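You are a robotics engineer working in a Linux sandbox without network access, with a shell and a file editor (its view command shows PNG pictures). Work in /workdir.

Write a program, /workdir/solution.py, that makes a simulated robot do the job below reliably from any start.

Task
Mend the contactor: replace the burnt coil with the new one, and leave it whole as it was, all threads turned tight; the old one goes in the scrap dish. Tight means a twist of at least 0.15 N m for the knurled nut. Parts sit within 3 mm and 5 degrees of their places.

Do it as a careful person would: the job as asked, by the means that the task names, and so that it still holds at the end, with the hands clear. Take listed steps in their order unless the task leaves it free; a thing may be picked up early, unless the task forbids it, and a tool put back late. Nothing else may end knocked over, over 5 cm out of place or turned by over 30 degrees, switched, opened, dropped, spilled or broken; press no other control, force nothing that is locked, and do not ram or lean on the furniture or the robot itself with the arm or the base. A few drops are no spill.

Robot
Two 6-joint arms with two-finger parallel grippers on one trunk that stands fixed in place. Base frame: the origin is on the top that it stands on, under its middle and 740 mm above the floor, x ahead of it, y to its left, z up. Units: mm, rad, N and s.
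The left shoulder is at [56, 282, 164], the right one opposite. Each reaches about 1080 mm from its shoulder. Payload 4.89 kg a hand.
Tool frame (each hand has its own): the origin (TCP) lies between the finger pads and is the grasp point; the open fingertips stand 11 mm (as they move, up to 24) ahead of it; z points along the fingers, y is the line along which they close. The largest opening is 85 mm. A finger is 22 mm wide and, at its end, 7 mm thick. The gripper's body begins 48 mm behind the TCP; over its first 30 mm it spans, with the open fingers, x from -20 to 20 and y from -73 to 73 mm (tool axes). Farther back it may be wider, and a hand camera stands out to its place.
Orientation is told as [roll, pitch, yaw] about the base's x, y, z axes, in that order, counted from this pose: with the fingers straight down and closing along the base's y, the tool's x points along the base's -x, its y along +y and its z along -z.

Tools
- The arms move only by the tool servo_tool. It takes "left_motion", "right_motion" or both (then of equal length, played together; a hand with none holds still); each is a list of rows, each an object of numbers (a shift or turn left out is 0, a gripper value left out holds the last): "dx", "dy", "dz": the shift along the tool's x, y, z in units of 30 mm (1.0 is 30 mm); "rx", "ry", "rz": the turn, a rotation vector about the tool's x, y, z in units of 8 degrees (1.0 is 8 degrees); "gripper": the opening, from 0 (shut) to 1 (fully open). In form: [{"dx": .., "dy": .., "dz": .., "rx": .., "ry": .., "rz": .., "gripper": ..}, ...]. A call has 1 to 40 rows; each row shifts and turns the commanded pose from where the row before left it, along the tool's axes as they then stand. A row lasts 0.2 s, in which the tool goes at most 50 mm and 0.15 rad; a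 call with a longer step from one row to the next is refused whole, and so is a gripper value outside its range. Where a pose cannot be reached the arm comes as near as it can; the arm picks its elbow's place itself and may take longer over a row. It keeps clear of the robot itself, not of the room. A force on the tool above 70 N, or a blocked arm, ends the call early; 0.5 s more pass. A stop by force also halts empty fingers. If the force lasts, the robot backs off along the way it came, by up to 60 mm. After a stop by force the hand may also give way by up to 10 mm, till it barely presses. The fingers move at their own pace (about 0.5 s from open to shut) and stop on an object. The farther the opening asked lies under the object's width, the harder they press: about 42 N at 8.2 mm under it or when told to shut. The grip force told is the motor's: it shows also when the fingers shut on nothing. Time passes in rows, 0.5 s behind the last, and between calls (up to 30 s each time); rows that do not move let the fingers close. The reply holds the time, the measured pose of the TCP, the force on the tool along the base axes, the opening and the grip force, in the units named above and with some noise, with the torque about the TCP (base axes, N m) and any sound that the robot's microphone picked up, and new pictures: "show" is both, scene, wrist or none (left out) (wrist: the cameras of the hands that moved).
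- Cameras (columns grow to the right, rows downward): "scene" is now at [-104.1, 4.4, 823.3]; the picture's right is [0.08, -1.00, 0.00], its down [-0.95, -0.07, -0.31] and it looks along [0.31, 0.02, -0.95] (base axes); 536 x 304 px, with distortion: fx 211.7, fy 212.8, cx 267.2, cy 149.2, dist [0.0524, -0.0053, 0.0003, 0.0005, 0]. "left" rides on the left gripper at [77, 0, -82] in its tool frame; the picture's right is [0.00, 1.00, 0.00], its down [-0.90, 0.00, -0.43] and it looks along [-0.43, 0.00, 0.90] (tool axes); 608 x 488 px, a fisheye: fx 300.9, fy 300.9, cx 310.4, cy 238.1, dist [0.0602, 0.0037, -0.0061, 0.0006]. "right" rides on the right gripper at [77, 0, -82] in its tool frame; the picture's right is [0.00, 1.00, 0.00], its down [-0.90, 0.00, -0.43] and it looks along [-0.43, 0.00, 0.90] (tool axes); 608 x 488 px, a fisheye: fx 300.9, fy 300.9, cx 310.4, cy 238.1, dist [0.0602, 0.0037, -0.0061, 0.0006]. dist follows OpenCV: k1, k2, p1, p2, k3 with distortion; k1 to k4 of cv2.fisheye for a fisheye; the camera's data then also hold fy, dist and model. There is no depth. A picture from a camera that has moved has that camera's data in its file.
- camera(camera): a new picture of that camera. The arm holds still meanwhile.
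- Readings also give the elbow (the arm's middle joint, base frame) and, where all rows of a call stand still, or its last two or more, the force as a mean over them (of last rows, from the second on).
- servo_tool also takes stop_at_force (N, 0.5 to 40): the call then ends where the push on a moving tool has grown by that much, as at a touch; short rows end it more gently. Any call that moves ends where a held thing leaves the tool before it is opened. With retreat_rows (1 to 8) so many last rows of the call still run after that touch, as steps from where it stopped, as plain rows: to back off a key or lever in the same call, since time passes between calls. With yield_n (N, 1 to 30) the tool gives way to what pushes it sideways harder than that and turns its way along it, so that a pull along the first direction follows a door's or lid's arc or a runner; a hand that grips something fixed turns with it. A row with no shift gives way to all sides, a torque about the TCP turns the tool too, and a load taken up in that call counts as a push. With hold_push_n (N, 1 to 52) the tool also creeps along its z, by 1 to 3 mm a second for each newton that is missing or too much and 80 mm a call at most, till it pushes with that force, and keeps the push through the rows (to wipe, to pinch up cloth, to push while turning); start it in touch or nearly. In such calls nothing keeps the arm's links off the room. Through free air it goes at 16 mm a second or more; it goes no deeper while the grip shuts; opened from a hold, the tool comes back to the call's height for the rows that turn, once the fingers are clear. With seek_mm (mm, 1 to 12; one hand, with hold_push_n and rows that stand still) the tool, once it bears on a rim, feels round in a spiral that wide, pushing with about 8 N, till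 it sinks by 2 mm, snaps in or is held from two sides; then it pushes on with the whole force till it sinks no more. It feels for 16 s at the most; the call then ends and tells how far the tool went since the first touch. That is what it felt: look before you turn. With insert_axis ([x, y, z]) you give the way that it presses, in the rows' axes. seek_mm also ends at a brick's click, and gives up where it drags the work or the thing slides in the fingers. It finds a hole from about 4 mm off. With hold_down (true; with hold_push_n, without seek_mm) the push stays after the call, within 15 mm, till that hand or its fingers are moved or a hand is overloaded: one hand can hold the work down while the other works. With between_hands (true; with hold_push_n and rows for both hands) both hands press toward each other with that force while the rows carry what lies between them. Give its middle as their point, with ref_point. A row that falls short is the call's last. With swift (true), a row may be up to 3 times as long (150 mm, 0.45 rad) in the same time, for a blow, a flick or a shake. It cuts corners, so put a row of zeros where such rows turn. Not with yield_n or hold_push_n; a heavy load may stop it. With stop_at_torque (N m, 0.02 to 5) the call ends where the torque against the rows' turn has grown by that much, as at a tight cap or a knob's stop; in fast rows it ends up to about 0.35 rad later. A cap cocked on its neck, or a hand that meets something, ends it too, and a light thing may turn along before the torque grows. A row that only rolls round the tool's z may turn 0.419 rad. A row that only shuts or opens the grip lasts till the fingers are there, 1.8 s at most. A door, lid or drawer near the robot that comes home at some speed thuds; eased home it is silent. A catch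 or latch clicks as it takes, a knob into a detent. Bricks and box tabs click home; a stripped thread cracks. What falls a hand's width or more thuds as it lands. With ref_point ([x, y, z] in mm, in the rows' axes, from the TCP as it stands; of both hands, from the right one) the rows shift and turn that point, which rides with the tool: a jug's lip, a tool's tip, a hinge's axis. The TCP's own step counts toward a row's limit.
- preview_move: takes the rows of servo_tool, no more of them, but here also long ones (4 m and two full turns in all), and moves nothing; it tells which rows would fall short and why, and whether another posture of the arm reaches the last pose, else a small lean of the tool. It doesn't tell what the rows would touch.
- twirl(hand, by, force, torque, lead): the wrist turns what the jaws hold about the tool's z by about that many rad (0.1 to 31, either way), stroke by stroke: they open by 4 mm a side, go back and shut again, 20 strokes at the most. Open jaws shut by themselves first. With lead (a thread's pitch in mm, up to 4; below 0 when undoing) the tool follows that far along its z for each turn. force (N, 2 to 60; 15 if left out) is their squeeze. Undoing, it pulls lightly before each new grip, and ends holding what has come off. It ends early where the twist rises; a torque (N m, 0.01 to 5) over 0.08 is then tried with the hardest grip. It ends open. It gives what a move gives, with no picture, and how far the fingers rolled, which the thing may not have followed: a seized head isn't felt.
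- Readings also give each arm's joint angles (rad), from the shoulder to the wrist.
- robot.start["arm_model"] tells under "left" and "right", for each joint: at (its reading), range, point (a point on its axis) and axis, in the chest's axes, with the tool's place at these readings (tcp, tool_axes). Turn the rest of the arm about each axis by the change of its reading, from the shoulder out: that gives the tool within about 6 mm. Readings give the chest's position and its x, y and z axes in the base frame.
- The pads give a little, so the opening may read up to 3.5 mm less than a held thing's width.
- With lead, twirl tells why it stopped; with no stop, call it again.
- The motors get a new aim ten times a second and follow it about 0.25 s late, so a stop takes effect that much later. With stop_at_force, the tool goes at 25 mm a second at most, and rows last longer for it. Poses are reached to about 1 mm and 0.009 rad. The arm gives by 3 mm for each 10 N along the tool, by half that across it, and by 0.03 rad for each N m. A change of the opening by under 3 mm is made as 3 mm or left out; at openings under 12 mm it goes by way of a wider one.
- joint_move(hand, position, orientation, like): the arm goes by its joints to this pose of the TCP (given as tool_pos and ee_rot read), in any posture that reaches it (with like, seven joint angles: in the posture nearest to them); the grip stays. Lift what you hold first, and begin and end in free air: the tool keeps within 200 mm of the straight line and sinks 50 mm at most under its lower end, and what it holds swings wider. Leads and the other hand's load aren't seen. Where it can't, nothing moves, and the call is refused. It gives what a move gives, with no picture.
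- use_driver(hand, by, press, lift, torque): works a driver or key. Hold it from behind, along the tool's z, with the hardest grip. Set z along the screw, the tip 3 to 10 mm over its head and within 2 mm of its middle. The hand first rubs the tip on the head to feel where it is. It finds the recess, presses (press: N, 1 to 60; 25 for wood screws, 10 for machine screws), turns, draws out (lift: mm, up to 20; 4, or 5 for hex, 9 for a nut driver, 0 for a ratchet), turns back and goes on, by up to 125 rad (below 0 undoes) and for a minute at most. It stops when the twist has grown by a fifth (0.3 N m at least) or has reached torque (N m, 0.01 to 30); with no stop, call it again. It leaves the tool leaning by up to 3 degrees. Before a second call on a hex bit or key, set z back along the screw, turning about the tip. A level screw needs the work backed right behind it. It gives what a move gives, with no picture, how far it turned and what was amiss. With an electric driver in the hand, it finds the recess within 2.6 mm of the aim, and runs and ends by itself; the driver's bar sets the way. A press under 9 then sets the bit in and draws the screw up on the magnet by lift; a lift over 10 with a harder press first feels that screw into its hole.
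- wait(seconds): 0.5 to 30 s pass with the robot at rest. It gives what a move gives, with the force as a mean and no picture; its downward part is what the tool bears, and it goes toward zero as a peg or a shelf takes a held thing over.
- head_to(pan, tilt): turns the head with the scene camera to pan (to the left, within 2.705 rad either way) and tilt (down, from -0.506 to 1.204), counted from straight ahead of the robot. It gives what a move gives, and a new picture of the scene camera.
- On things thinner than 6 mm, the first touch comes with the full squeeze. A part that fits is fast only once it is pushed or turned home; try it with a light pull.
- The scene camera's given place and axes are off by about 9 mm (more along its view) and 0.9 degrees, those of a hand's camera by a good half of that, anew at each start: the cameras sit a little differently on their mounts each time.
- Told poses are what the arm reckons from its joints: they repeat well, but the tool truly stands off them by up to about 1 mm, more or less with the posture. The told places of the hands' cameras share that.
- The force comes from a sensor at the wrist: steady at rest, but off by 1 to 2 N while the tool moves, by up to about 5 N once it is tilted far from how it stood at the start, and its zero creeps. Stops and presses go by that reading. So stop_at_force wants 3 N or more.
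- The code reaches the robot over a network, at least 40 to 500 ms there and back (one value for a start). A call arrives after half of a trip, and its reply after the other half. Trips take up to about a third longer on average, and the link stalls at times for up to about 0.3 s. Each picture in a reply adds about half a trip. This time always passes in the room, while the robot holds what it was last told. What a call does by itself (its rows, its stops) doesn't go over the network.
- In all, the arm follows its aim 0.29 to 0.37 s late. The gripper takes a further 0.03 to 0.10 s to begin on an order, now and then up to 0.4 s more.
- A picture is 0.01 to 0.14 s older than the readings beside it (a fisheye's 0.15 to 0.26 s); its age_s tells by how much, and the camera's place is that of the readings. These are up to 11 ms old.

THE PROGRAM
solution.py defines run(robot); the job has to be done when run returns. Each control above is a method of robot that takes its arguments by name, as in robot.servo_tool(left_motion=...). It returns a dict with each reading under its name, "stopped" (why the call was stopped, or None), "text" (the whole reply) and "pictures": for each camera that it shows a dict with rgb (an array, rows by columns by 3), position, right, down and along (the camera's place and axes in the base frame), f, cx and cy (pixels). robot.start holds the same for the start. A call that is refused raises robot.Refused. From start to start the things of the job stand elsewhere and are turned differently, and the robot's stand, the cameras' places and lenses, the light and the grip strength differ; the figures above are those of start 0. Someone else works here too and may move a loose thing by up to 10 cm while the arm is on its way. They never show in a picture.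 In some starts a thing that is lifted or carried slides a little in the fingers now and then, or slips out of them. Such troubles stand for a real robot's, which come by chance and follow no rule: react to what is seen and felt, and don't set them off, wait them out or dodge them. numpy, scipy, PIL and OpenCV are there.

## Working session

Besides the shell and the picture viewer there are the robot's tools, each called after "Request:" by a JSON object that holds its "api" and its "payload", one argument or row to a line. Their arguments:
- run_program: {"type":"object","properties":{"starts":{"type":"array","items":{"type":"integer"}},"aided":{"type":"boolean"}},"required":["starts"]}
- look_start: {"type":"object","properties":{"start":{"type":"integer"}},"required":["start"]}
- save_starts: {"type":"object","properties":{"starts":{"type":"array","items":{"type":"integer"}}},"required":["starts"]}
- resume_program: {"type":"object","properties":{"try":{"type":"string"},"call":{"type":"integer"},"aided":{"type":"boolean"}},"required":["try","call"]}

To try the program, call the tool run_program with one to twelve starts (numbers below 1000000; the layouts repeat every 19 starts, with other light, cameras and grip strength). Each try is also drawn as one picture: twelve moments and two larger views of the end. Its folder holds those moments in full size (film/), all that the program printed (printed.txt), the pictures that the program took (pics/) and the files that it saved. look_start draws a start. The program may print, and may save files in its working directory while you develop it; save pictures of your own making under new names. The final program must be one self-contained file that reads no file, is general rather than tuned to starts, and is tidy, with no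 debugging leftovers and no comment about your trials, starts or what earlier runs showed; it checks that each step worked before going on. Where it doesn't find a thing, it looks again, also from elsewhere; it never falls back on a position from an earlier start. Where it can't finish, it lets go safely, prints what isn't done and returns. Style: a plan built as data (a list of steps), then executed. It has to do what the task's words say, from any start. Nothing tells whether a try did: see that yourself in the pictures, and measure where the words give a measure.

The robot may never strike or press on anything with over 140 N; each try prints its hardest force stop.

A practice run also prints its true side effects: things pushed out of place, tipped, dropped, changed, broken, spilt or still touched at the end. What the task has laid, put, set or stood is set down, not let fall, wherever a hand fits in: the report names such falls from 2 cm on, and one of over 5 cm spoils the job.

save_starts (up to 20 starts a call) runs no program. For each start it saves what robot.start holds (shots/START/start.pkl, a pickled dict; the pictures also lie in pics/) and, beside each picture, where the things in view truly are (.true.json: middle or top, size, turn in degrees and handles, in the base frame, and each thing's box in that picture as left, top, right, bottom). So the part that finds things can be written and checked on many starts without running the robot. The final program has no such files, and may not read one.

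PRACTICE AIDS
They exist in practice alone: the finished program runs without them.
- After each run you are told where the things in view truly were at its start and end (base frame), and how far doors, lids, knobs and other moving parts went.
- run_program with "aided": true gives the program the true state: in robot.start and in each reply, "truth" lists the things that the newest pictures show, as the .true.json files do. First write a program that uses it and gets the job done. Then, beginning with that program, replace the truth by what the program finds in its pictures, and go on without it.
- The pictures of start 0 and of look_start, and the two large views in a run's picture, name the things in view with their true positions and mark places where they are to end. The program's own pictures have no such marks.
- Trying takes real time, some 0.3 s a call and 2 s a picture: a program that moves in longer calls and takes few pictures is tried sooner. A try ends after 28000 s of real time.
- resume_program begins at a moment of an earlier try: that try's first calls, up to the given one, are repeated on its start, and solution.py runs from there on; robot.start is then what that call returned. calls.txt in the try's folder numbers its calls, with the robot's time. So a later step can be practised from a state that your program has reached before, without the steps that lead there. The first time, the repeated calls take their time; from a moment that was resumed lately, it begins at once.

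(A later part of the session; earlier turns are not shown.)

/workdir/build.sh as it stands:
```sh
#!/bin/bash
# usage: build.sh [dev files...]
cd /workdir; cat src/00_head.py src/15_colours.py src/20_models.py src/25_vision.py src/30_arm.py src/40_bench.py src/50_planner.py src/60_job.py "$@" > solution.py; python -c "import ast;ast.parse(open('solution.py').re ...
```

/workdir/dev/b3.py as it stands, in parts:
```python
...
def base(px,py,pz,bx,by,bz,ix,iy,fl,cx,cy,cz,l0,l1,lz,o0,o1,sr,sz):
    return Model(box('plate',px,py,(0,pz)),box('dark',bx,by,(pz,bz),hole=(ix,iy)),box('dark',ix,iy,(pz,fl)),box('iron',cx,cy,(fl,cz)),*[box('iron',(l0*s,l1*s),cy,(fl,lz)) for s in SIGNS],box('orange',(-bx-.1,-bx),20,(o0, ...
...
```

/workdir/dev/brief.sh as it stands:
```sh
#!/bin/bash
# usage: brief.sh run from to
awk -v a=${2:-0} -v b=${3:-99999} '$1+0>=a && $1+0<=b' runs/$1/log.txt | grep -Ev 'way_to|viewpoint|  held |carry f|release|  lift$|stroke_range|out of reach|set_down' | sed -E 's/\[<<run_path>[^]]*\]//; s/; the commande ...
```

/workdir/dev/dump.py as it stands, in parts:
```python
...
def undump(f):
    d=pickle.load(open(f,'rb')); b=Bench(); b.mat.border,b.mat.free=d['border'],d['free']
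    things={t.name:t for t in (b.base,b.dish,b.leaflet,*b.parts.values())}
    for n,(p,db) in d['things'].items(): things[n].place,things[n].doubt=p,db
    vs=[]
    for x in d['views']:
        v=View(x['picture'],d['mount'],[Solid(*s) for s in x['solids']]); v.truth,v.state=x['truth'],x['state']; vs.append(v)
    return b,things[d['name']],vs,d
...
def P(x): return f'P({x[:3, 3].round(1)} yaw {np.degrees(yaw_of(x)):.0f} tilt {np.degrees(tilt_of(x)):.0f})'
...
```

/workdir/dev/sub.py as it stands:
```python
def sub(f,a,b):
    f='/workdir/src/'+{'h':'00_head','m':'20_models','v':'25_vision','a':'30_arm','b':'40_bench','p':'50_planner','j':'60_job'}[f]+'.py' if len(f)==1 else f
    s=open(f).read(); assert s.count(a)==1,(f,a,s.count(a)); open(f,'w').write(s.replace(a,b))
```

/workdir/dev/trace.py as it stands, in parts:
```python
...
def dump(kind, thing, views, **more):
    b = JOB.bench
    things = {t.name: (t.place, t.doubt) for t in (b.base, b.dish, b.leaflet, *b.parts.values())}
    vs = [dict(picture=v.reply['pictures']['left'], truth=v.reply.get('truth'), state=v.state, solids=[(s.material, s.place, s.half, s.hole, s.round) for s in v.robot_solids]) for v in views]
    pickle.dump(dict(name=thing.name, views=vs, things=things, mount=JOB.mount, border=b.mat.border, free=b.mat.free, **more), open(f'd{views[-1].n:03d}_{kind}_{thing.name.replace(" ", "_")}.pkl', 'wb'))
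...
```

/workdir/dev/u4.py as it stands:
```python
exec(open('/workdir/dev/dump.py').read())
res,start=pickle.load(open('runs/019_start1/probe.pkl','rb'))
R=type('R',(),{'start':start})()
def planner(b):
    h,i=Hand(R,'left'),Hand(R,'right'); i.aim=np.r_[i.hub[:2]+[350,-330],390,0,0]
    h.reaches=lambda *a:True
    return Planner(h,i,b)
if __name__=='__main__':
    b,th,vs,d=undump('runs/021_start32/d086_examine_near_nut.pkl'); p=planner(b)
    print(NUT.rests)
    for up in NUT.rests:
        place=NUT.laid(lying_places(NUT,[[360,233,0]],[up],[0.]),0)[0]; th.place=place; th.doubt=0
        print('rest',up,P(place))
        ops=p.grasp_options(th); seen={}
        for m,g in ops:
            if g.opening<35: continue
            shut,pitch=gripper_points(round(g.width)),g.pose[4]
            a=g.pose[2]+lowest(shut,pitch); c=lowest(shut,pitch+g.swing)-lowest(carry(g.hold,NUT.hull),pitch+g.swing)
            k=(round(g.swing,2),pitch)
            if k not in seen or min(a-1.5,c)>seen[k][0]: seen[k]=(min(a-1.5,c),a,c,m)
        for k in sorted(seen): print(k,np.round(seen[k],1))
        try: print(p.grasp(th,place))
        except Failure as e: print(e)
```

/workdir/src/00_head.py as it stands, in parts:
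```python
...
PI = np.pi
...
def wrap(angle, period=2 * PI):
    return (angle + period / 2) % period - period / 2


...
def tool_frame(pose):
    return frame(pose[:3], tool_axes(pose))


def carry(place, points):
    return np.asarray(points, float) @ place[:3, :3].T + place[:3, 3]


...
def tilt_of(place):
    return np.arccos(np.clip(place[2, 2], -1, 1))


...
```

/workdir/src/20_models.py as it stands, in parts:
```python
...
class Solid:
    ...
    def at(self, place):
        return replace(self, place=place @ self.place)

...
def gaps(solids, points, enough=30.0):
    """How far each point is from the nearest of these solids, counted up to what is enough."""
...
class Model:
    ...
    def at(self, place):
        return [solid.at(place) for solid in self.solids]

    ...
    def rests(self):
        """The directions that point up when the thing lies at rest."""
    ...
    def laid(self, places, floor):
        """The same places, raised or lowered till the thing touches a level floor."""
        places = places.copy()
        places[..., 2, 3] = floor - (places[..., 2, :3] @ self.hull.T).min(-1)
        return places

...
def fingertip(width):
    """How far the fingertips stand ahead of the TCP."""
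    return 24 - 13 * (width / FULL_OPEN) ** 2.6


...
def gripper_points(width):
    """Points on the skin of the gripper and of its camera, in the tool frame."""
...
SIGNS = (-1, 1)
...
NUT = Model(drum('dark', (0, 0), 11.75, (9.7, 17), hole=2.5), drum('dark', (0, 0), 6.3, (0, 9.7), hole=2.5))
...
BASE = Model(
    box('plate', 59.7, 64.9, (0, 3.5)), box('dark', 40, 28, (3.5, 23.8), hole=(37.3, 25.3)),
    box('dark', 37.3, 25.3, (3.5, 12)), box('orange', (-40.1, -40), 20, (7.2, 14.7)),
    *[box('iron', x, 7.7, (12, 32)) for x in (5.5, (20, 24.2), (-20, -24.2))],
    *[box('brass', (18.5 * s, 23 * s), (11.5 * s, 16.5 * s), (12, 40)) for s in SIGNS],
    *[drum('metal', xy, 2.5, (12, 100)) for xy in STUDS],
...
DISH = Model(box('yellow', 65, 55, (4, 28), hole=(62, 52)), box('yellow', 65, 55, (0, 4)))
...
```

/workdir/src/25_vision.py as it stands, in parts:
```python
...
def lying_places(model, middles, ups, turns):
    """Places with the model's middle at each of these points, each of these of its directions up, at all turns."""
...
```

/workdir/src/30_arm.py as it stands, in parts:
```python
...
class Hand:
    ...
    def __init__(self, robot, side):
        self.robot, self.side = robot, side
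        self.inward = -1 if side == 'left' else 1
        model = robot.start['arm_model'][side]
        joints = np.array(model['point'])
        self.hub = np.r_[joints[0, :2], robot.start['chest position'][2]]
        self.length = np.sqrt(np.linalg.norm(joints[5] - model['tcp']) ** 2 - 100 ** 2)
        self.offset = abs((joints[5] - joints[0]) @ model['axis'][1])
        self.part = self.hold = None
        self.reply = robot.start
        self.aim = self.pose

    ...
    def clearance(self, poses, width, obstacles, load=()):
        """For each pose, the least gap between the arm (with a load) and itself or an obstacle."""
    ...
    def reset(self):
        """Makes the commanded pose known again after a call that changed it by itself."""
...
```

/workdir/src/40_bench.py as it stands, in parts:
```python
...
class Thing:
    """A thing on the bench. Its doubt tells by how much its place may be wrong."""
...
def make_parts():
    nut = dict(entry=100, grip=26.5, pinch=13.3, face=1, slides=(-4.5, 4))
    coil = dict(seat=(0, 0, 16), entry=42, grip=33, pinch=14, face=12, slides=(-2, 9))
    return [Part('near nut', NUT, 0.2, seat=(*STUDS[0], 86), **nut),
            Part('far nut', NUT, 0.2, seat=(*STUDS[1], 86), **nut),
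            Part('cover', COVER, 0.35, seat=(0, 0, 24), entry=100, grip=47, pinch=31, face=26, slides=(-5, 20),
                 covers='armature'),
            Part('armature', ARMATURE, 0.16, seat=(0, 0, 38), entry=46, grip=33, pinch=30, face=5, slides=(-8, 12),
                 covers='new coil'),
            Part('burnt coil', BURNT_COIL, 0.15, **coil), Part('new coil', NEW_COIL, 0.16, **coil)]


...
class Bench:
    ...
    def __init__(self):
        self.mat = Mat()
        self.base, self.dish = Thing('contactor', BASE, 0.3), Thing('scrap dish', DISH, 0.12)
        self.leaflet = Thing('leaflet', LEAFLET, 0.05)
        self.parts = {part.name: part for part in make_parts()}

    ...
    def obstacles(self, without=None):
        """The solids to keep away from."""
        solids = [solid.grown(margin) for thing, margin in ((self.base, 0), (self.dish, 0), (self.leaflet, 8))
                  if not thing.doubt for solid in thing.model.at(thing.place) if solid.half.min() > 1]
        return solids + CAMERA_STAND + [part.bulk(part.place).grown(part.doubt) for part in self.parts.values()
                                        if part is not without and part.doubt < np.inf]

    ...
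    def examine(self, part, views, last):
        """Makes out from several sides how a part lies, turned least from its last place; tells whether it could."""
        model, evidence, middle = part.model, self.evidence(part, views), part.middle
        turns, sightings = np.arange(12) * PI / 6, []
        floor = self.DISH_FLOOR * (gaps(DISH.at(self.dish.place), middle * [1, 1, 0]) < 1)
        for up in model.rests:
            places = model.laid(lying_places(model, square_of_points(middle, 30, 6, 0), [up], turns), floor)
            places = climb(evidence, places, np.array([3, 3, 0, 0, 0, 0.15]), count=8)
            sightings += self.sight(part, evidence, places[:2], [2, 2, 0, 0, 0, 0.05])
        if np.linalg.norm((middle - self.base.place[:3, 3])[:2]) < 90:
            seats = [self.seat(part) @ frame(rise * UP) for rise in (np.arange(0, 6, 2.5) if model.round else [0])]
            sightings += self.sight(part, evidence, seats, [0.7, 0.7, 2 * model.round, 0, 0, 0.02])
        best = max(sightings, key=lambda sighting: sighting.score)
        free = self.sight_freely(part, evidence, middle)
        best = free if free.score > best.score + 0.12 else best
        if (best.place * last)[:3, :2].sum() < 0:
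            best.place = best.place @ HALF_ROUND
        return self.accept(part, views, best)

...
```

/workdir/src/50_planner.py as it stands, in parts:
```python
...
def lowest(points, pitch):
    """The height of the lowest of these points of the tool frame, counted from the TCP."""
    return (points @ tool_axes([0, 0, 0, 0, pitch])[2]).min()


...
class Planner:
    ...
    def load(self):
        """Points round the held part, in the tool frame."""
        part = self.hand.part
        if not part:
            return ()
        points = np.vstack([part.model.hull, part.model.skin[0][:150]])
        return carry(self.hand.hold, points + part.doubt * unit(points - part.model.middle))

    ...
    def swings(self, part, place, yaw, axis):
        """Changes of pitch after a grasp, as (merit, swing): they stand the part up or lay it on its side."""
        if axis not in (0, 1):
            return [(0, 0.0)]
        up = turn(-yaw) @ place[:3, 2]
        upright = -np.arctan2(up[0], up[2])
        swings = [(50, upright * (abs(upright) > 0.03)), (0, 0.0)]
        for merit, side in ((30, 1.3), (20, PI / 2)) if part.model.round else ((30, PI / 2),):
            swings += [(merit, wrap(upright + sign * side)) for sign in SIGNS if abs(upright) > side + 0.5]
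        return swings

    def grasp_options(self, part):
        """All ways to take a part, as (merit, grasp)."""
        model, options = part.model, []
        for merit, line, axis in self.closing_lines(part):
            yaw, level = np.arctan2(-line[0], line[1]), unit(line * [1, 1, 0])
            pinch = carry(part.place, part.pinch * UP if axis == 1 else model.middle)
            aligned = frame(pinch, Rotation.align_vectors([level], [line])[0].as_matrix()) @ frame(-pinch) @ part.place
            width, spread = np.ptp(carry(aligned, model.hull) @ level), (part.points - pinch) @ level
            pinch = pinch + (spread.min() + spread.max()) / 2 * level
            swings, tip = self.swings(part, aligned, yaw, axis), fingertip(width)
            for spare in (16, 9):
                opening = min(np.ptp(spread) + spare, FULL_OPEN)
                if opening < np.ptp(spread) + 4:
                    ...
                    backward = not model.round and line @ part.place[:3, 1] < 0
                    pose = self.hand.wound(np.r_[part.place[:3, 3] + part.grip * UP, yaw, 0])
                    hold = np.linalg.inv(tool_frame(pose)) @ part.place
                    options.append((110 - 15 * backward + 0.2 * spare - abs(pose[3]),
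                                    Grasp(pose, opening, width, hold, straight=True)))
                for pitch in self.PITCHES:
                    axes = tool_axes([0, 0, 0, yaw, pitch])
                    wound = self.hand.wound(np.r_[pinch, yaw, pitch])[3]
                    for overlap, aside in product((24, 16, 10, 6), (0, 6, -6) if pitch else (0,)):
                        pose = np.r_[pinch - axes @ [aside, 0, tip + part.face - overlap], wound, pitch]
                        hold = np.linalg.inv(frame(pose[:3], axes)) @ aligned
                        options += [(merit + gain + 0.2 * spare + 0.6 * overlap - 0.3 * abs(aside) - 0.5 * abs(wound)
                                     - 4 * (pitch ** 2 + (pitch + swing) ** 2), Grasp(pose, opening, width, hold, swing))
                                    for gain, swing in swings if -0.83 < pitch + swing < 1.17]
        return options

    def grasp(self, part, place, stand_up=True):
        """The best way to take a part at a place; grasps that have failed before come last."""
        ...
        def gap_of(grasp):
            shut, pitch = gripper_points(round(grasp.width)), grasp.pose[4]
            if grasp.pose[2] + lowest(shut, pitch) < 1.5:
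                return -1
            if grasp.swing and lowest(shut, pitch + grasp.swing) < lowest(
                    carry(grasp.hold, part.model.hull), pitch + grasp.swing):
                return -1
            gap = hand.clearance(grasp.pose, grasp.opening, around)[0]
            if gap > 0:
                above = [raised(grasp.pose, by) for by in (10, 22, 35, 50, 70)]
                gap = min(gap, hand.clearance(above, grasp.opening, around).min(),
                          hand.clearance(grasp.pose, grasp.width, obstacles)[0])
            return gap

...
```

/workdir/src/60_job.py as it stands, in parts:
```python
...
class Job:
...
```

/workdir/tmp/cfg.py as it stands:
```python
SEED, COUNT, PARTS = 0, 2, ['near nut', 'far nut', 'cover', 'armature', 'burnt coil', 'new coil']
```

```bash
cd /workdir && grep -h "scrap dish" runs/02[01]_start*/log.txt runs/018*/log.txt | grep -E "accept|REJECT" | sed -E 's/P\([^)]*\)//g; s/ +/ /g' | awk '{print}' | cut -c1-150 | head -70; grep -n "twirl\|camera" runs/021_start30/calls.txt | sed -n '110,118p' | cut -c1-160
```

```text
 346.6 accept scrap dish [v40] S( c1.04 e0.13) True err [-0.7 -1.1 0. ] true tilt 0 yaw 206.0
 758.4 accept scrap dish [v83] S( c1.17 e0.16) True err [1.6 0.9 0. ] true tilt 0 yaw 206.0
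 358.0 accept scrap dish [v41] S( c0.79 e0.16) True err [-0. 0.5 0. ] true tilt 0 yaw 105.0
 765.0 accept scrap dish [v80] S( c1.13 e0.16) True err [-0.3 0.1 0. ] true tilt 0 yaw 105.0
 318.5 accept scrap dish [v41] S( c1.03 e0.25) True err [ 0.2 -0.8 0. ] true tilt 0 yaw -45.0
 698.5 accept scrap dish [v82] S( c1.27 e0.26) True err [ 0.4 -0.1 0. ] true tilt 0 yaw -45.0
 350.1 accept scrap dish [v39] S( c0.91 e0.29) True err [ 0.1 -0.1 0. ] true tilt 0 yaw 96.0
 885.4 accept scrap dish [v95] S( c0.92 e0.24) True err [0.1 0. 0. ] true tilt 0 yaw 96.0
 325.6 accept scrap dish [v41] S( c0.97 e0.16) True err [ 0.2 -0.8 0. ] true tilt 0 yaw 201.0
 821.2 accept scrap dish [v88] S( c1.37 e0.20) True err [-0.8 -1. 0. ] true tilt 0 yaw 201.0
 389.0 accept scrap dish [v44] S( c0.91 e0.28) True err [-0.5 -1.4 0. ] true tilt 0 yaw 266.0
 976.5 accept scrap dish [v102] S( c1.29 e0.27) True err [-0.3 -1. 0. ] true tilt 0 yaw 266.0
 405.1 accept scrap dish [v42] S( c0.81 e0.14) True err [1.7 0.1 0. ] true tilt 0 yaw 26.0
1019.5 accept scrap dish [v97] S( c1.00 e0.12) True err [0.7 1.1 0. ] true tilt 0 yaw 26.0
 387.6 accept scrap dish [v43] S( c0.44 e0.13) True err [-0.2 0.7 0. ] true tilt 0 yaw 246.0
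 812.1 accept scrap dish [v86] S( c0.35 e0.10) True err [0.1 0.8 0. ] true tilt 0 yaw 246.0
 322.5 accept scrap dish [v40] S( c0.96 e0.29) True err [-0.3 -0.7 0. ] true tilt 0 yaw 44.0
 729.2 accept scrap dish [v85] S( c0.99 e0.29) True err [ 0.4 -0.2 0. ] true tilt 0 yaw 44.0
 357.2 accept scrap dish [v40] S( c0.92 e0.17) True err [-3.6 -1.8 0. ] true tilt 0 yaw 206.0
 767.9 accept scrap dish [v79] S( c0.99 e0.23) False err [0.6 1.1 0. ] true tilt 0 yaw 206.0
 381.5 accept scrap dish [v45] S( c0.88 e0.23) True err [-0.4 0.2 0. ] true tilt 0 yaw 44.0
1812.0 accept scrap dish [v165] S( c1.16 e0.24) True err [0.2 0. 0. ] true tilt 0 yaw 44.0
 402.6 accept scrap dish [v42] S( c0.88 e0.22) True err [ 0.2 -0.3 0. ] true tilt 0 yaw -29.0
 902.7 accept scrap dish [v87] S( c1.06 e0.20) True err [0.3 0.1 0. ] true tilt 0 yaw -29.0
 397.4 accept scrap dish [v47] S( c1.06 e0.11) True err [ 1.1 -0.3 0. ] true tilt 0 yaw -16.0
1057.7 accept scrap dish [v116] S( c1.24 e0.19) True err [ 0.7 -0.2 0. ] true tilt 0 yaw -16.0
 353.0 accept scrap dish [v39] S( c0.99 e0.12) True err [0.8 1.3 0. ] true tilt 0 yaw -11.0
 784.5 accept scrap dish [v78] S( c1.18 e0.12) True err [0.2 1.8 0. ] true tilt 0 yaw -11.0
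 407.4 accept scrap dish [v47] S( c0.76 e0.20) True err [1. 0.1 0. ] true tilt 0 yaw 75.0
 943.1 accept scrap dish [v101] S( c1.18 e0.19) True err [1.5 0.6 0. ] true tilt 0 yaw 75.0
 395.2 accept scrap dish [v39] S( c0.80 e0.16) True err [-0. -0. 0.] true tilt 0 yaw -9.0
1160.5 accept scrap dish [v104] S( c1.14 e0.17) True err [ 0.7 -1.8 0. ] true tilt 0 yaw -9.0
 401.4 REJECT scrap dish [v43] S( c0.69 e0.09) False err [ 0.7 -2.9 0. ] true tilt 0 yaw -62.0
 447.3 REJECT scrap dish [v54] S( c0.70 e0.07) False err [ 0.8 -2.9 0. ] true tilt 0 yaw -62.0
 493.6 REJECT scrap dish [v65] S( c0.69 e0.06) False err [ 0.8 -2.9 0. ] true tilt 0 yaw -62.0
 539.4 REJECT scrap dish [v76] S( c0.70 e0.07) False err [ 0.7 -2.7 0. ] true tilt 0 yaw -62.0
 585.2 REJECT scrap dish [v87] S( c0.67 e0.08) False err [ 0.8 -3. 0. ] true tilt 0 yaw -62.0
 631.3 REJECT scrap dish [v98] S( c0.70 e0.08) False err [ 0.6 -2.8 0. ] true tilt 0 yaw -62.0
 677.2 REJECT scrap dish [v109] S( c0.68 e0.07) False err [ 0.7 -2.8 0. ] true tilt 0 yaw -62.0
 722.9 accept scrap dish [v120] S( c0.69 e0.09) True err [-0.2 0.5 0. ] true tilt 0 yaw -62.0
1116.0 accept scrap dish [v158] S( c0.76 e0.13) False err [-4.3 7.3 0. ] true tilt 0 yaw -62.0
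 352.1 accept scrap dish [v41] S( c0.97 e0.22) True err [-0.1 -0.3 0. ] true tilt 0 yaw 14.0
1208.1 accept scrap dish [v125] S( c1.16 e0.19) True err [-0.7 -1.3 0. ] true tilt 0 yaw 14.0
 485.1 accept scrap dish [v44] S( c0.65 e0.09) True err [ 0.5 -0.5 0. ] true tilt 0 yaw -4.0
1158.7 accept scrap dish [v95] S( c0.71 e0.11) True err [0.1 0.3 0. ] true tilt 0 yaw -4.0
 321.4 REJECT scrap dish [v40] S( c0.87 e0.11) False err [-0.6 0.2 0. ] true tilt 0 yaw 13.0
 363.0 accept scrap dish [v51] S( c0.89 e0.18) True err [-0.5 0.4 0. ] true tilt 0 yaw 13.0
 411.7 accept scrap dish [v44] S( c1.03 e0.18) True err [ 0.1 -1.2 0. ] true tilt 0 yaw -21.0
 962.1 accept scrap dish [v95] S( c1.37 e0.19) True err [-0.5 -0.7 0. ] true tilt 0 yaw -21.0
 476.1 accept scrap dish [v53] S( c0.81 e0.15) True err [0.1 0.7 0. ] true tilt 0 yaw 105.0
2975.3 accept scrap dish [v266] S( c0.96 e0.15) True err [0.6 0.7 0. ] true tilt 0 yaw 105.0
 403.4 accept scrap dish [v44] S( c1.03 e0.12) True err [-0.4 -1.2 0. ] true tilt 0 yaw 206.0
 347.6 accept scrap dish [v40] S( c0.89 e0.24) True err [ 1.1 -0.8 0. ] true tilt 0 yaw -4.0
 355.1 accept scrap dish [v39] S( c0.98 e0.19) True err [ 1.3 -1.1 0. ] true tilt 0 yaw 13.0
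 311.9 accept scrap dish [v40] S( c0.99 e0.23) True err [-0.1 -0.2 0. ] true tilt 0 yaw -21.0
 319.1 accept scrap dish [v40] S( c0.90 e0.29) True err [-0.1 -0.7 0. ] true tilt 0 yaw 44.0
 366.0 accept scrap dish [v40] S( c0.99 e0.20) True err [ 0.4 -0.4 0. ] true tilt 0 yaw -29.0
 376.7 accept scrap dish [v41] S( c0.88 e0.20) True err [ 0.8 -0.7 0. ] true tilt 0 yaw -16.0
 354.4 accept scrap dish [v39] S( c0.95 e0.17) True err [-0.3 0.8 0. ] true tilt 0 yaw -11.0
 323.3 accept scrap dish [v42] S( c0.67 e0.21) True err [-0.8 0.3 0. ] true tilt 0 yaw 75.0
 321.3 accept scrap dish [v42] S( c0.75 e0.12) False err [-0.7 0.4 0. ] true tilt 0 yaw -9.0
 385.0 accept scrap dish [v44] S( c0.88 e0.27) True err [ 0.1 -0.5 0. ] true tilt 0 yaw -62.0
 375.9 accept scrap dish [v43] S( c1.04 e0.24) True err [ 0.2 -0.5 0. ] true tilt 0 yaw 14.0
486:486 810.0 s camera
494:494 820.0 s camera
498:498 827.0 s camera
502:502 832.7 s camera
506:506 840.7 s camera
512:512 852.1 s camera
516:516 859.0 s camera
520:520 865.9 s camera
524:524 870.3 s camera
```

```bash
cd /workdir && grep -h "REJECT" runs/02[01]_start*/log.txt runs/018*/log.txt | grep -v "scrap dish" | sed -E 's/\) (False|True) P\([^)]*\)/) \1/; s/ +/ /g' | cut -c1-170 | awk '{k=$0; match(k,/c-?[0-9.]+ e/); c=substr(k,RSTART+1,RLENGTH-3)+0; if (c>-0.3) print}' | head -50; echo; grep -h "accept" runs/02[01]_start*/log.txt | grep -v "scrap dish" | python3 -c "
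import sys,re
for l in sys.stdin:
    m=re.search(r'err \[([^\]]*)\]',l)
    if m and max(abs(float(x)) for x in m.group(1).split())>3.5: print(re.sub(r'\) (False|True) P\([^)]*\)',')',re.sub(' +',' ',l))[:170].strip())
" | head -30
```

```text
 417.6 REJECT cover [v60] S(P([166.4 180.4 -0. ] yaw 6 tilt 0) c0.11 e0.06) False err [-15.6 52.6 0. ] true tilt 0 yaw 1.0
 694.1 REJECT armature [v77 v78 v79] S(P([209.5 39.1 38. ] yaw -0 tilt 0) c0.29 e0.27) False err [ -6.3 -3.3 -13. ] true tilt 0 yaw -1.0
 741.2 REJECT armature [v81 v82 v83] S(P([209.6 39. 38. ] yaw -1 tilt 0) c0.22 e0.27) False err [ -0.2 -3.9 -13. ] true tilt 0 yaw -1.0
 206.7 REJECT near nut [v20] S(P([269.6 142.9 0. ] yaw 23 tilt 0) c0.94 e0.17) False err [ 2.1 -0.6 -6.5] true tilt 90 yaw -49.0
 438.9 REJECT armature [v59 v60 v61] S(P([162.9 153.8 0. ] yaw 170 tilt 0) c0.64 e0.09) False err [-54.6 -1.1 7. ] true tilt 0 yaw 0.0
 657.6 REJECT near nut [v75] S(P([179. 58.8 86.5] yaw -0 tilt 0) c0.23 e0.56) False err [-0.2 -0.3 3.7] true tilt 0 yaw 241.0

159.4 accept near nut [v13 v14 v15] S(P([268.1 140.6 0. ] yaw 4 tilt 0) c0.92 e0.25) err [ 2.1 -0.4 -6.5] true tilt 90 yaw -49.0
196.9 accept near nut [v17 v18 v19] S(P([268.1 140.4 0. ] yaw 1 tilt 0) c0.93 e0.26) err [ 2.1 -0.6 -6.5] true tilt 90 yaw -49.0
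```

```bash
cd /workdir && cat > tmp/e.py <<'EOF'
exec(open('/workdir/dev/sub.py').read())
sub('b',"Thing('scrap dish', DISH, 0.12)","Thing('scrap dish', DISH, 0.05)")
sub('b',"pinch=13.3, face=1,","pinch=13.35, face=3.65,")
sub('b',"""        floor = self.DISH_FLOOR * (gaps(DISH.at(self.dish.place), middle * [1, 1, 0]) < 1)
        for up in model.rests:
""","""        to_floor = gaps(DISH.at(self.dish.place)[1:] + BASE.at(self.base.place)[:1], middle * [1, 1, 0])
        floors = [0.0] * int(to_floor > 0) + [self.DISH_FLOOR] * int(to_floor < 15)
        for up, floor in product(model.rests, floors):
""")
sub('p',"""        for merit, side in ((30, 1.3), (20, PI / 2)) if part.model.round else ((30, PI / 2),):
            swings += [(merit, wrap(upright + sign * side)) for sign in SIGNS if abs(upright) > side + 0.5]
""","""        for merit, side in ((32, 1.1), (28, 1.3), (24, 1.55), (20, 1.7)) if part.model.round else ((30, PI / 2),):
            swings += [(merit, wrap(upright + sign * side)) for sign in SIGNS if abs(upright) > side + 0.4]
""")
sub('p',"""                    for overlap, aside in product((24, 16, 10, 6), (0, 6, -6) if pitch else (0,)):
                        pose = np.r_[pinch - axes @ [aside, 0, tip + part.face - overlap], wound, pitch]
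""","""                    face = part.face * (abs(axes[:, 2] @ aligned[:3, 2]) if model.round else 1)
                    for overlap, aside in product(overlaps, (0, 6, -6) if pitch else (0,)):
                        pose = np.r_[pinch - axes @ [aside, 0, tip + face - overlap], wound, pitch]
""")
sub('p',"""        model, options = part.model, []
        for merit, line""","""        model, options = part.model, []
        overlaps = (12, 9, 7, 5, 3.5) if model.round else (24, 16, 10, 6)
        for merit, line""")
sub('p',"""            if grasp.swing and lowest(shut, pitch + grasp.swing) < lowest(
                    carry(grasp.hold, part.model.hull), pitch + grasp.swing):
                return -1
            gap = hand.clearance(grasp.pose, grasp.opening, around)[0]
""","""            swung = tool_frame([0, 0, 0, 0, pitch + grasp.swing]) @ grasp.hold
            fall = carry(swung, part.model.hull)[:, 2].min() - lowest(shut, pitch + grasp.swing)
            if grasp.swing and fall > (6 if tilt_of(swung) > 0.5 else 0):
                return -1
            gap = min(hand.clearance(grasp.pose, grasp.opening, around)[0], 9 - fall)
""")
EOF
python tmp/e.py; cat > dev/u5.py <<'EOF'
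exec(open('/workdir/dev/u4.py').read().split("if __name__")[0])
b,th,vs,d=undump('runs/021_start32/d086_examine_near_nut.pkl'); p=planner(b)
print(b.base.place[:2,3],b.dish.place[:2,3])
rng=np.random.default_rng(0)
for up in NUT.rests[1:]:
  for k in range(7):
    while 1:
        xy=rng.uniform([120,-200],[400,260])
        if gaps(b.obstacles(th),np.r_[xy,5])>14: break
    place=NUT.laid(lying_places(NUT,[[*xy,0]],[up],[rng.uniform(0,6.3)]),0)[0]; th.place=place; th.doubt=0
    t0=time.time()
    try:
        g=p.grasp(th,place); shut=gripper_points(round(g.width)); sw=tool_frame([0,0,0,0,g.pose[4]+g.swing])@g.hold
        pin=carry(g.hold,[0,0,13.35])
        print(P(place),g.pose,round(g.swing,2),'-> tilt',round(np.degrees(tilt_of(sw))),'fall',round(carry(sw,NUT.hull)[:,2].min()-lowest(shut,g.pose[4]+g.swing),1),'pinch x',pin[0].round(1),'past',(fingertip(g.width)-pin[2]).round(1),round(time.time()-t0,1))
    except Failure as e: print(P(place),e)
EOF
OMP_NUM_THREADS=1 python dev/u5.py
```

```text
[261.03  90.17] [ 304.09 -122.32]
P([ 134.4 -199.2    5.5] yaw -66 tilt 61) [ 127.75 -183.86   28.45   -1.16   -0.3 ] 1.06 -> tilt 0 fall -0.4 pinch x -0.0 past 6.4 0.2
P([374.7  71.7   5.5] yaw -97 tilt 61) [376.65  88.3   28.45   1.45   0.3 ] -1.06 -> tilt 0 fall -0.4 pinch x 0.0 past 6.4 0.2
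P([275.3 223.4   5.5] yaw -66 tilt 61) [270.46 233.99  30.36  -1.14   0.  ] 1.06 -> tilt 0 fall -0.5 pinch x 0.0 past 5.2 0.2
P([128.  196.    5.5] yaw 12 tilt 61) [108.91 191.86  29.31   0.21  -0.75] 1.06 -> tilt 0 fall -2.2 pinch x 6.0 past 5.5 0.2
P([359.4  56.1   5.5] yaw 108 tilt 61) [364.63  40.11  31.99  -1.25   0.55] -1.06 -> tilt 0 fall -1.0 pinch x -6.0 past 3.8 0.4
P([ 243.6 -181.7    5.5] yaw 45 tilt 61) [ 234.49 -190.82   28.43   -2.36   -0.3 ] 0.0 -> tilt 61 fall -2.0 pinch x 6.0 past 8.2 0.6
P([299.7 -23.5   5.5] yaw -0 tilt 61) [282.99 -23.5   28.45  -0.    -0.3 ] 1.06 -> tilt 0 fall -0.4 pinch x 0.0 past 6.4 0.1
P([389.7 108.4  12. ] yaw 55 tilt 91) [397.43 119.31  26.39   0.96   0.  ] -0.48 -> tilt 63 fall 1.6 pinch x -0.0 past 9.0 0.2
P([318.4 -14.7  12. ] yaw -131 tilt 91) [309.57 -24.74  26.39   0.85   0.  ] 0.48 -> tilt 63 fall 1.6 pinch x -0.0 past 9.0 0.4
P([363.7 236.3  12. ] yaw -51 tilt 91) [372.12 225.9   26.39  -0.89   0.  ] -0.48 -> tilt 63 fall 1.6 pinch x -0.0 past 9.0 0.2
P([273.  -56.8  12. ] yaw 35 tilt 91) [280.22 -51.83  26.66  -1.05   0.  ] 0.0 -> tilt 91 fall -2.4 pinch x 0.4 past 8.9 2.2
P([221.3 -25.2  12. ] yaw 141 tilt 91) [196.23  -5.15  25.17  -3.82   0.95] -1.58 -> tilt 0 fall -5.7 pinch x 0.0 past 0.6 0.2
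P([190.9  91.   12. ] yaw -150 tilt 91) [174.42  81.3   30.5   -2.61   0.3 ] -0.48 -> tilt 63 fall -5.6 pinch x -0.0 past 4.0 0.5
P([353.7 170.5  12. ] yaw -94 tilt 91) [352.84 157.23  26.39   1.51   0.  ] 0.48 -> tilt 63 fall 1.6 pinch x 0.0 past 9.0 0.6
P([ 214.1 -130.9   17. ] yaw -17 tilt 180) [ 215.18 -130.27   27.9    -2.62   -0.3 ] 1.44 -> tilt 97 fall 4.0 pinch x 6.0 past 0.0 0.3
P([134.6 -13.9  17. ] yaw -108 tilt 180) [135.16 -12.84  27.9   -2.09  -0.3 ] 1.44 -> tilt 97 fall 4.0 pinch x 6.0 past 0.0 0.3
P([145.4  67.   17. ] yaw -72 tilt 180) [144.19  66.96  27.9    0.    -0.3 ] 1.44 -> tilt 97 fall 4.0 pinch x 6.0 past 0.0 0.3
P([383.8 -32.   17. ] yaw -142 tilt 180) [382.57 -32.06  27.9   -0.    -0.3 ] 1.44 -> tilt 97 fall 4.0 pinch x 6.0 past 0.0 0.4
P([296.2 226.5  17. ] yaw -21 tilt 180) [295.08 225.9   27.9    0.52  -0.3 ] 1.44 -> tilt 97 fall 4.0 pinch x 6.0 past 0.0 0.3
P([398.6 236.5  17. ] yaw -14 tilt 180) [397.41 236.52  27.9    0.    -0.3 ] 1.44 -> tilt 97 fall 4.0 pinch x 6.0 past 0.0 0.3
P([319.1 228.7  17. ] yaw -139 tilt 180) [318.05 228.15  27.9    0.52  -0.3 ] 1.44 -> tilt 97 fall 4.0 pinch x 6.0 past 0.0 0.3
```

```bash
cd /workdir && cat > dev/mkresume.py <<'EOF'
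# usage: mkresume.py dump.pkl first_step_words  -> tmp/resume.py
import sys,pickle,zlib,base64
d=pickle.load(open(sys.argv[1],'rb'))
start=pickle.load(open('/workdir/runs/019_start1/probe.pkl','rb'))[1]
s=dict(things={k:(None if p is None else p.tolist(),float(db)) for k,(p,db) in d['things'].items()},mount=d['mount'].tolist(),border=d['border'].tolist(),free=d['free'].tobytes(),name=d['name'],arm=start['arm_model'])
open('/workdir/tmp/resume.py','w').write(f'''
import zlib, base64
ST = pickle.loads(zlib.decompress(base64.b64decode({base64.b64encode(zlib.compress(pickle.dumps(s)))!r})))
_init2 = Job.__init__
def init2(self, robot):
    robot.start.setdefault('arm_model', ST['arm'])
    _init2(self, robot); b = self.bench
    for t in (b.base, b.dish, b.leaflet, *b.parts.values()):
        p, t.doubt = ST['things'][t.name]; t.place = None if p is None else np.array(p)
    b.parts[ST['name']].doubt = np.inf
    self.mount[:] = ST['mount']; b.mat.border = np.array(ST['border']); b.mat.free = np.frombuffer(ST['free'], bool).reshape(240, 300).copy()
    self.hand.reset()
Job.__init__ = init2
PLAN = PLAN[[s.words for s in PLAN].index({sys.argv[2]!r}):]
''')
EOF
python dev/mkresume.py runs/021_start30/d114_examine_near_nut.pkl 'screw the near nut tight' && ./build.sh dev/trace.py tmp/resume.py
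```

```text
2018 solution.py
```

Request:
{"api": "resume_program", "payload": {
  "try": "021_start30",
  "call": 506,
  "aided": true
}}

```text
start 30: the program ran to its end; ended at 1231 s after 177 calls; force stops 0; side effects: none; picture: runs/022_start30/film.png
truly, at the start (base frame, mm): new coil middle [102.0, -66.0, 14.0], turned 42.0 degrees; contactor cover middle [260.0, 90.0, 55.0], turned -90.0 degrees; knurled nut middle [229.0, 109.0, 95.0], turned -90.0 degrees; knurled nut middle [291.0, 71.0, 95.0], turned -90.0 degrees; con scrap top [332.0, -58.0, 4.0], turned -77.0 degrees; contactor leaflet middle [537.0, 16.0, 133.0], turned -91.0 degrees; scrap dish middle [332.0, -58.0, 14.0], turned -77.0 degrees
truly, at the end (base frame, mm): contactor cover middle [260.0, 89.0, 55.0], turned -90.0 degrees; knurled nut middle [229.0, 109.0, 95.0], turned 144.0 degrees; knurled nut middle [291.0, 71.0, 95.0], turned -122.0 degrees; burnt coil middle [332.0, -58.0, 18.0], turned -90.0 degrees; con scrap top [332.0, -58.0, 4.0], turned -77.0 degrees; scrap dish middle [332.0, -58.0, 14.0], turned -77.0 degrees; contactor leaflet middle [537.0, 16.0, 133.0], turned -91.0 degrees
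The contactor is mended.
1230.6 end cpu 39 views 30 mount [ 3.21 -0.28 -1.83  0.    0.   -0.  ]
```

```bash
cd /workdir && dev/brief.sh 022_start30 | grep -E "grasp|accept|REJ|lower|!!|SOUND" | head -40 | cut -c1-190
```

```text
 862.2 accept near nut [v2 v3 v4] S(P([169.8 42.6 17. ] yaw -172 tilt 180) c0.88 e0.44) False P([169.8 42.6 17. ] yaw -172 tilt 180) 
 862.2 grasp near nut P([169.8 42.6 17. ] yaw -172 tilt 180) True -> Grasp([168.69 43.25 27.9 -0.52 -0.3 ] open 39 w 23 swing 1.44 False)
 873.8 accept near nut [v5] S(P([170.4 42.2 17. ] yaw 171 tilt 180) c1.00 e0.44) True P([170.4 42.2 17. ] yaw 171 tilt 180) 
 879.9 lower 27.90 27.90 -> 0.20
 894.0 lower 16.46 21.99 -> 5.14
 916.6 accept near nut [v7 v8 v9] S(P([163.6 -68.6 5.5] yaw -137 tilt 61) c0.93 e0.50) False P([163.6 -68.6 5.5] yaw -137 tilt 61) err [ 0. 0.5 -0.3] true tilt 62 yaw 234.0
 916.6 grasp near nut P([163.6 -68.6 5.5] yaw -137 tilt 61) True -> Grasp([175.81 -57.08 28.45 0.76 0.3 ] open 39 w 23 swing -1.06 False)
 925.1 accept near nut [v10] S(P([163.4 -68.5 5.5] yaw -137 tilt 61) c0.85 e0.44) True P([163.4 -68.5 5.5] yaw -137 tilt 61) err [-0.2 0.5 -0.3] true tilt 62 yaw 234.0
 931.3 lower 28.45 28.45 -> -0.15
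 943.6 lower 25.78 26.88 -> 0.82
 965.7 accept near nut [v12 v13 v14] S(P([175.3 -73.6 0. ] yaw -178 tilt 0) c0.97 e0.55) False P([175.3 -73.6 0. ] yaw -178 tilt 0) err [ 0.3 0.4 -0.5] true tilt 0 yaw 247.0
 965.7 grasp near nut P([175.3 -73.6 0. ] yaw -178 tilt 0) True -> Grasp([175.29 -73.59 26.5 0. 0. ] open 39 w 23 swing 0.00 True)
 978.2 accept near nut [v15] S(P([175.4 -73.2 0. ] yaw 167 tilt 0) c1.05 e0.48) True P([175.4 -73.2 0. ] yaw 167 tilt 0) err [ 0.4 0.8 -0.5] true tilt 0 yaw 247.0
 984.2 lower 26.50 26.50 -> 0.30
1000.7 lower 117.32 113.32 -> -0.12
1003.4 accept near nut [v20] S(P([229.2 109.7 90.6] yaw -0 tilt 0) c0.97 e0.65) True P([229.2 109.7 90.6] yaw -0 tilt 0) err [ 0.2 0.7 -0.9] true tilt 0 yaw 247.0
1009.0 accept near nut [v21] S(P([229. 109.4 90.5] yaw -0 tilt 0) c0.97 e0.60) True P([229. 109.4 90.5] yaw -0 tilt 0) err [ 0. 0.4 -1. ] true tilt 0 yaw 247.0
1014.8 lower 117.02 117.02 -> 0.48
1100.0 accept near nut [v22] S(P([229.3 109.6 86. ] yaw -0 tilt 0) c0.43 e0.61) False P([229.3 109.6 86. ] yaw -0 tilt 0) err [ 0.3 0.6 -0.5] true tilt 0 yaw 234.0
1100.0 grasp far nut P([371.6 200.5 0. ] yaw 0 tilt 0) True -> Grasp([371.57 200.53 26.5 0. 0. ] open 39 w 23 swing 0.00 True)
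1105.2 accept far nut [v23] S(P([371.8 200.6 0. ] yaw 0 tilt 0) c1.02 e0.49) True P([371.8 200.6 0. ] yaw 0 tilt 0) err [ 0.8 0.6 -0.5] true tilt 0 yaw -25.0
1111.2 lower 26.50 26.50 -> 0.20
1126.2 lower 117.62 113.62 -> -0.32
1128.9 accept far nut [v27] S(P([291.3 71.5 90.4] yaw -0 tilt 0) c1.01 e0.67) True P([291.3 71.5 90.4] yaw -0 tilt 0) err [ 0.3 0.5 -1.1] true tilt 0 yaw -23.0
1134.3 accept far nut [v28] S(P([291.1 71.6 90.6] yaw -0 tilt 0) c0.81 e0.59) True P([291.1 71.6 90.6] yaw -0 tilt 0) err [ 0.1 0.6 -0.9] true tilt 0 yaw -23.0
1140.1 lower 117.14 117.14 -> -0.14
1224.7 accept far nut [v29] S(P([291.2 71.5 85.7] yaw -0 tilt 0) c1.03 e0.58) False P([291.2 71.5 85.7] yaw -0 tilt 0) err [ 0.2 0.5 -0.8] true tilt 0 yaw -32.0
1227.7 accept scrap dish [v30] S(P([331.5 -57.6 -0. ] yaw -77 tilt 0) c1.40 e0.25) True P([331.5 -57.6 -0. ] yaw -77 tilt 0) err [-0.5 0.4 0. ] true tilt 0 yaw 13.0
1227.7 accept burnt coil [v30] S(P([331.7 -57.3 4. ] yaw -0 tilt 0) c1.04 e0.39) True P([331.7 -57.3 4. ] yaw -0 tilt 0) err [-0.3 0.7 -0. ] true tilt 0 yaw 0.0
```

```bash
cd /workdir && echo "SEED, COUNT, PARTS = 1, 3, ['near nut', 'far nut', 'cover', 'armature', 'burnt coil', 'new coil']" > tmp/cfg.py && ./build.sh dev/trace.py tmp/cfg.py dev/drops.py
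```

```text
2038 solution.py
```

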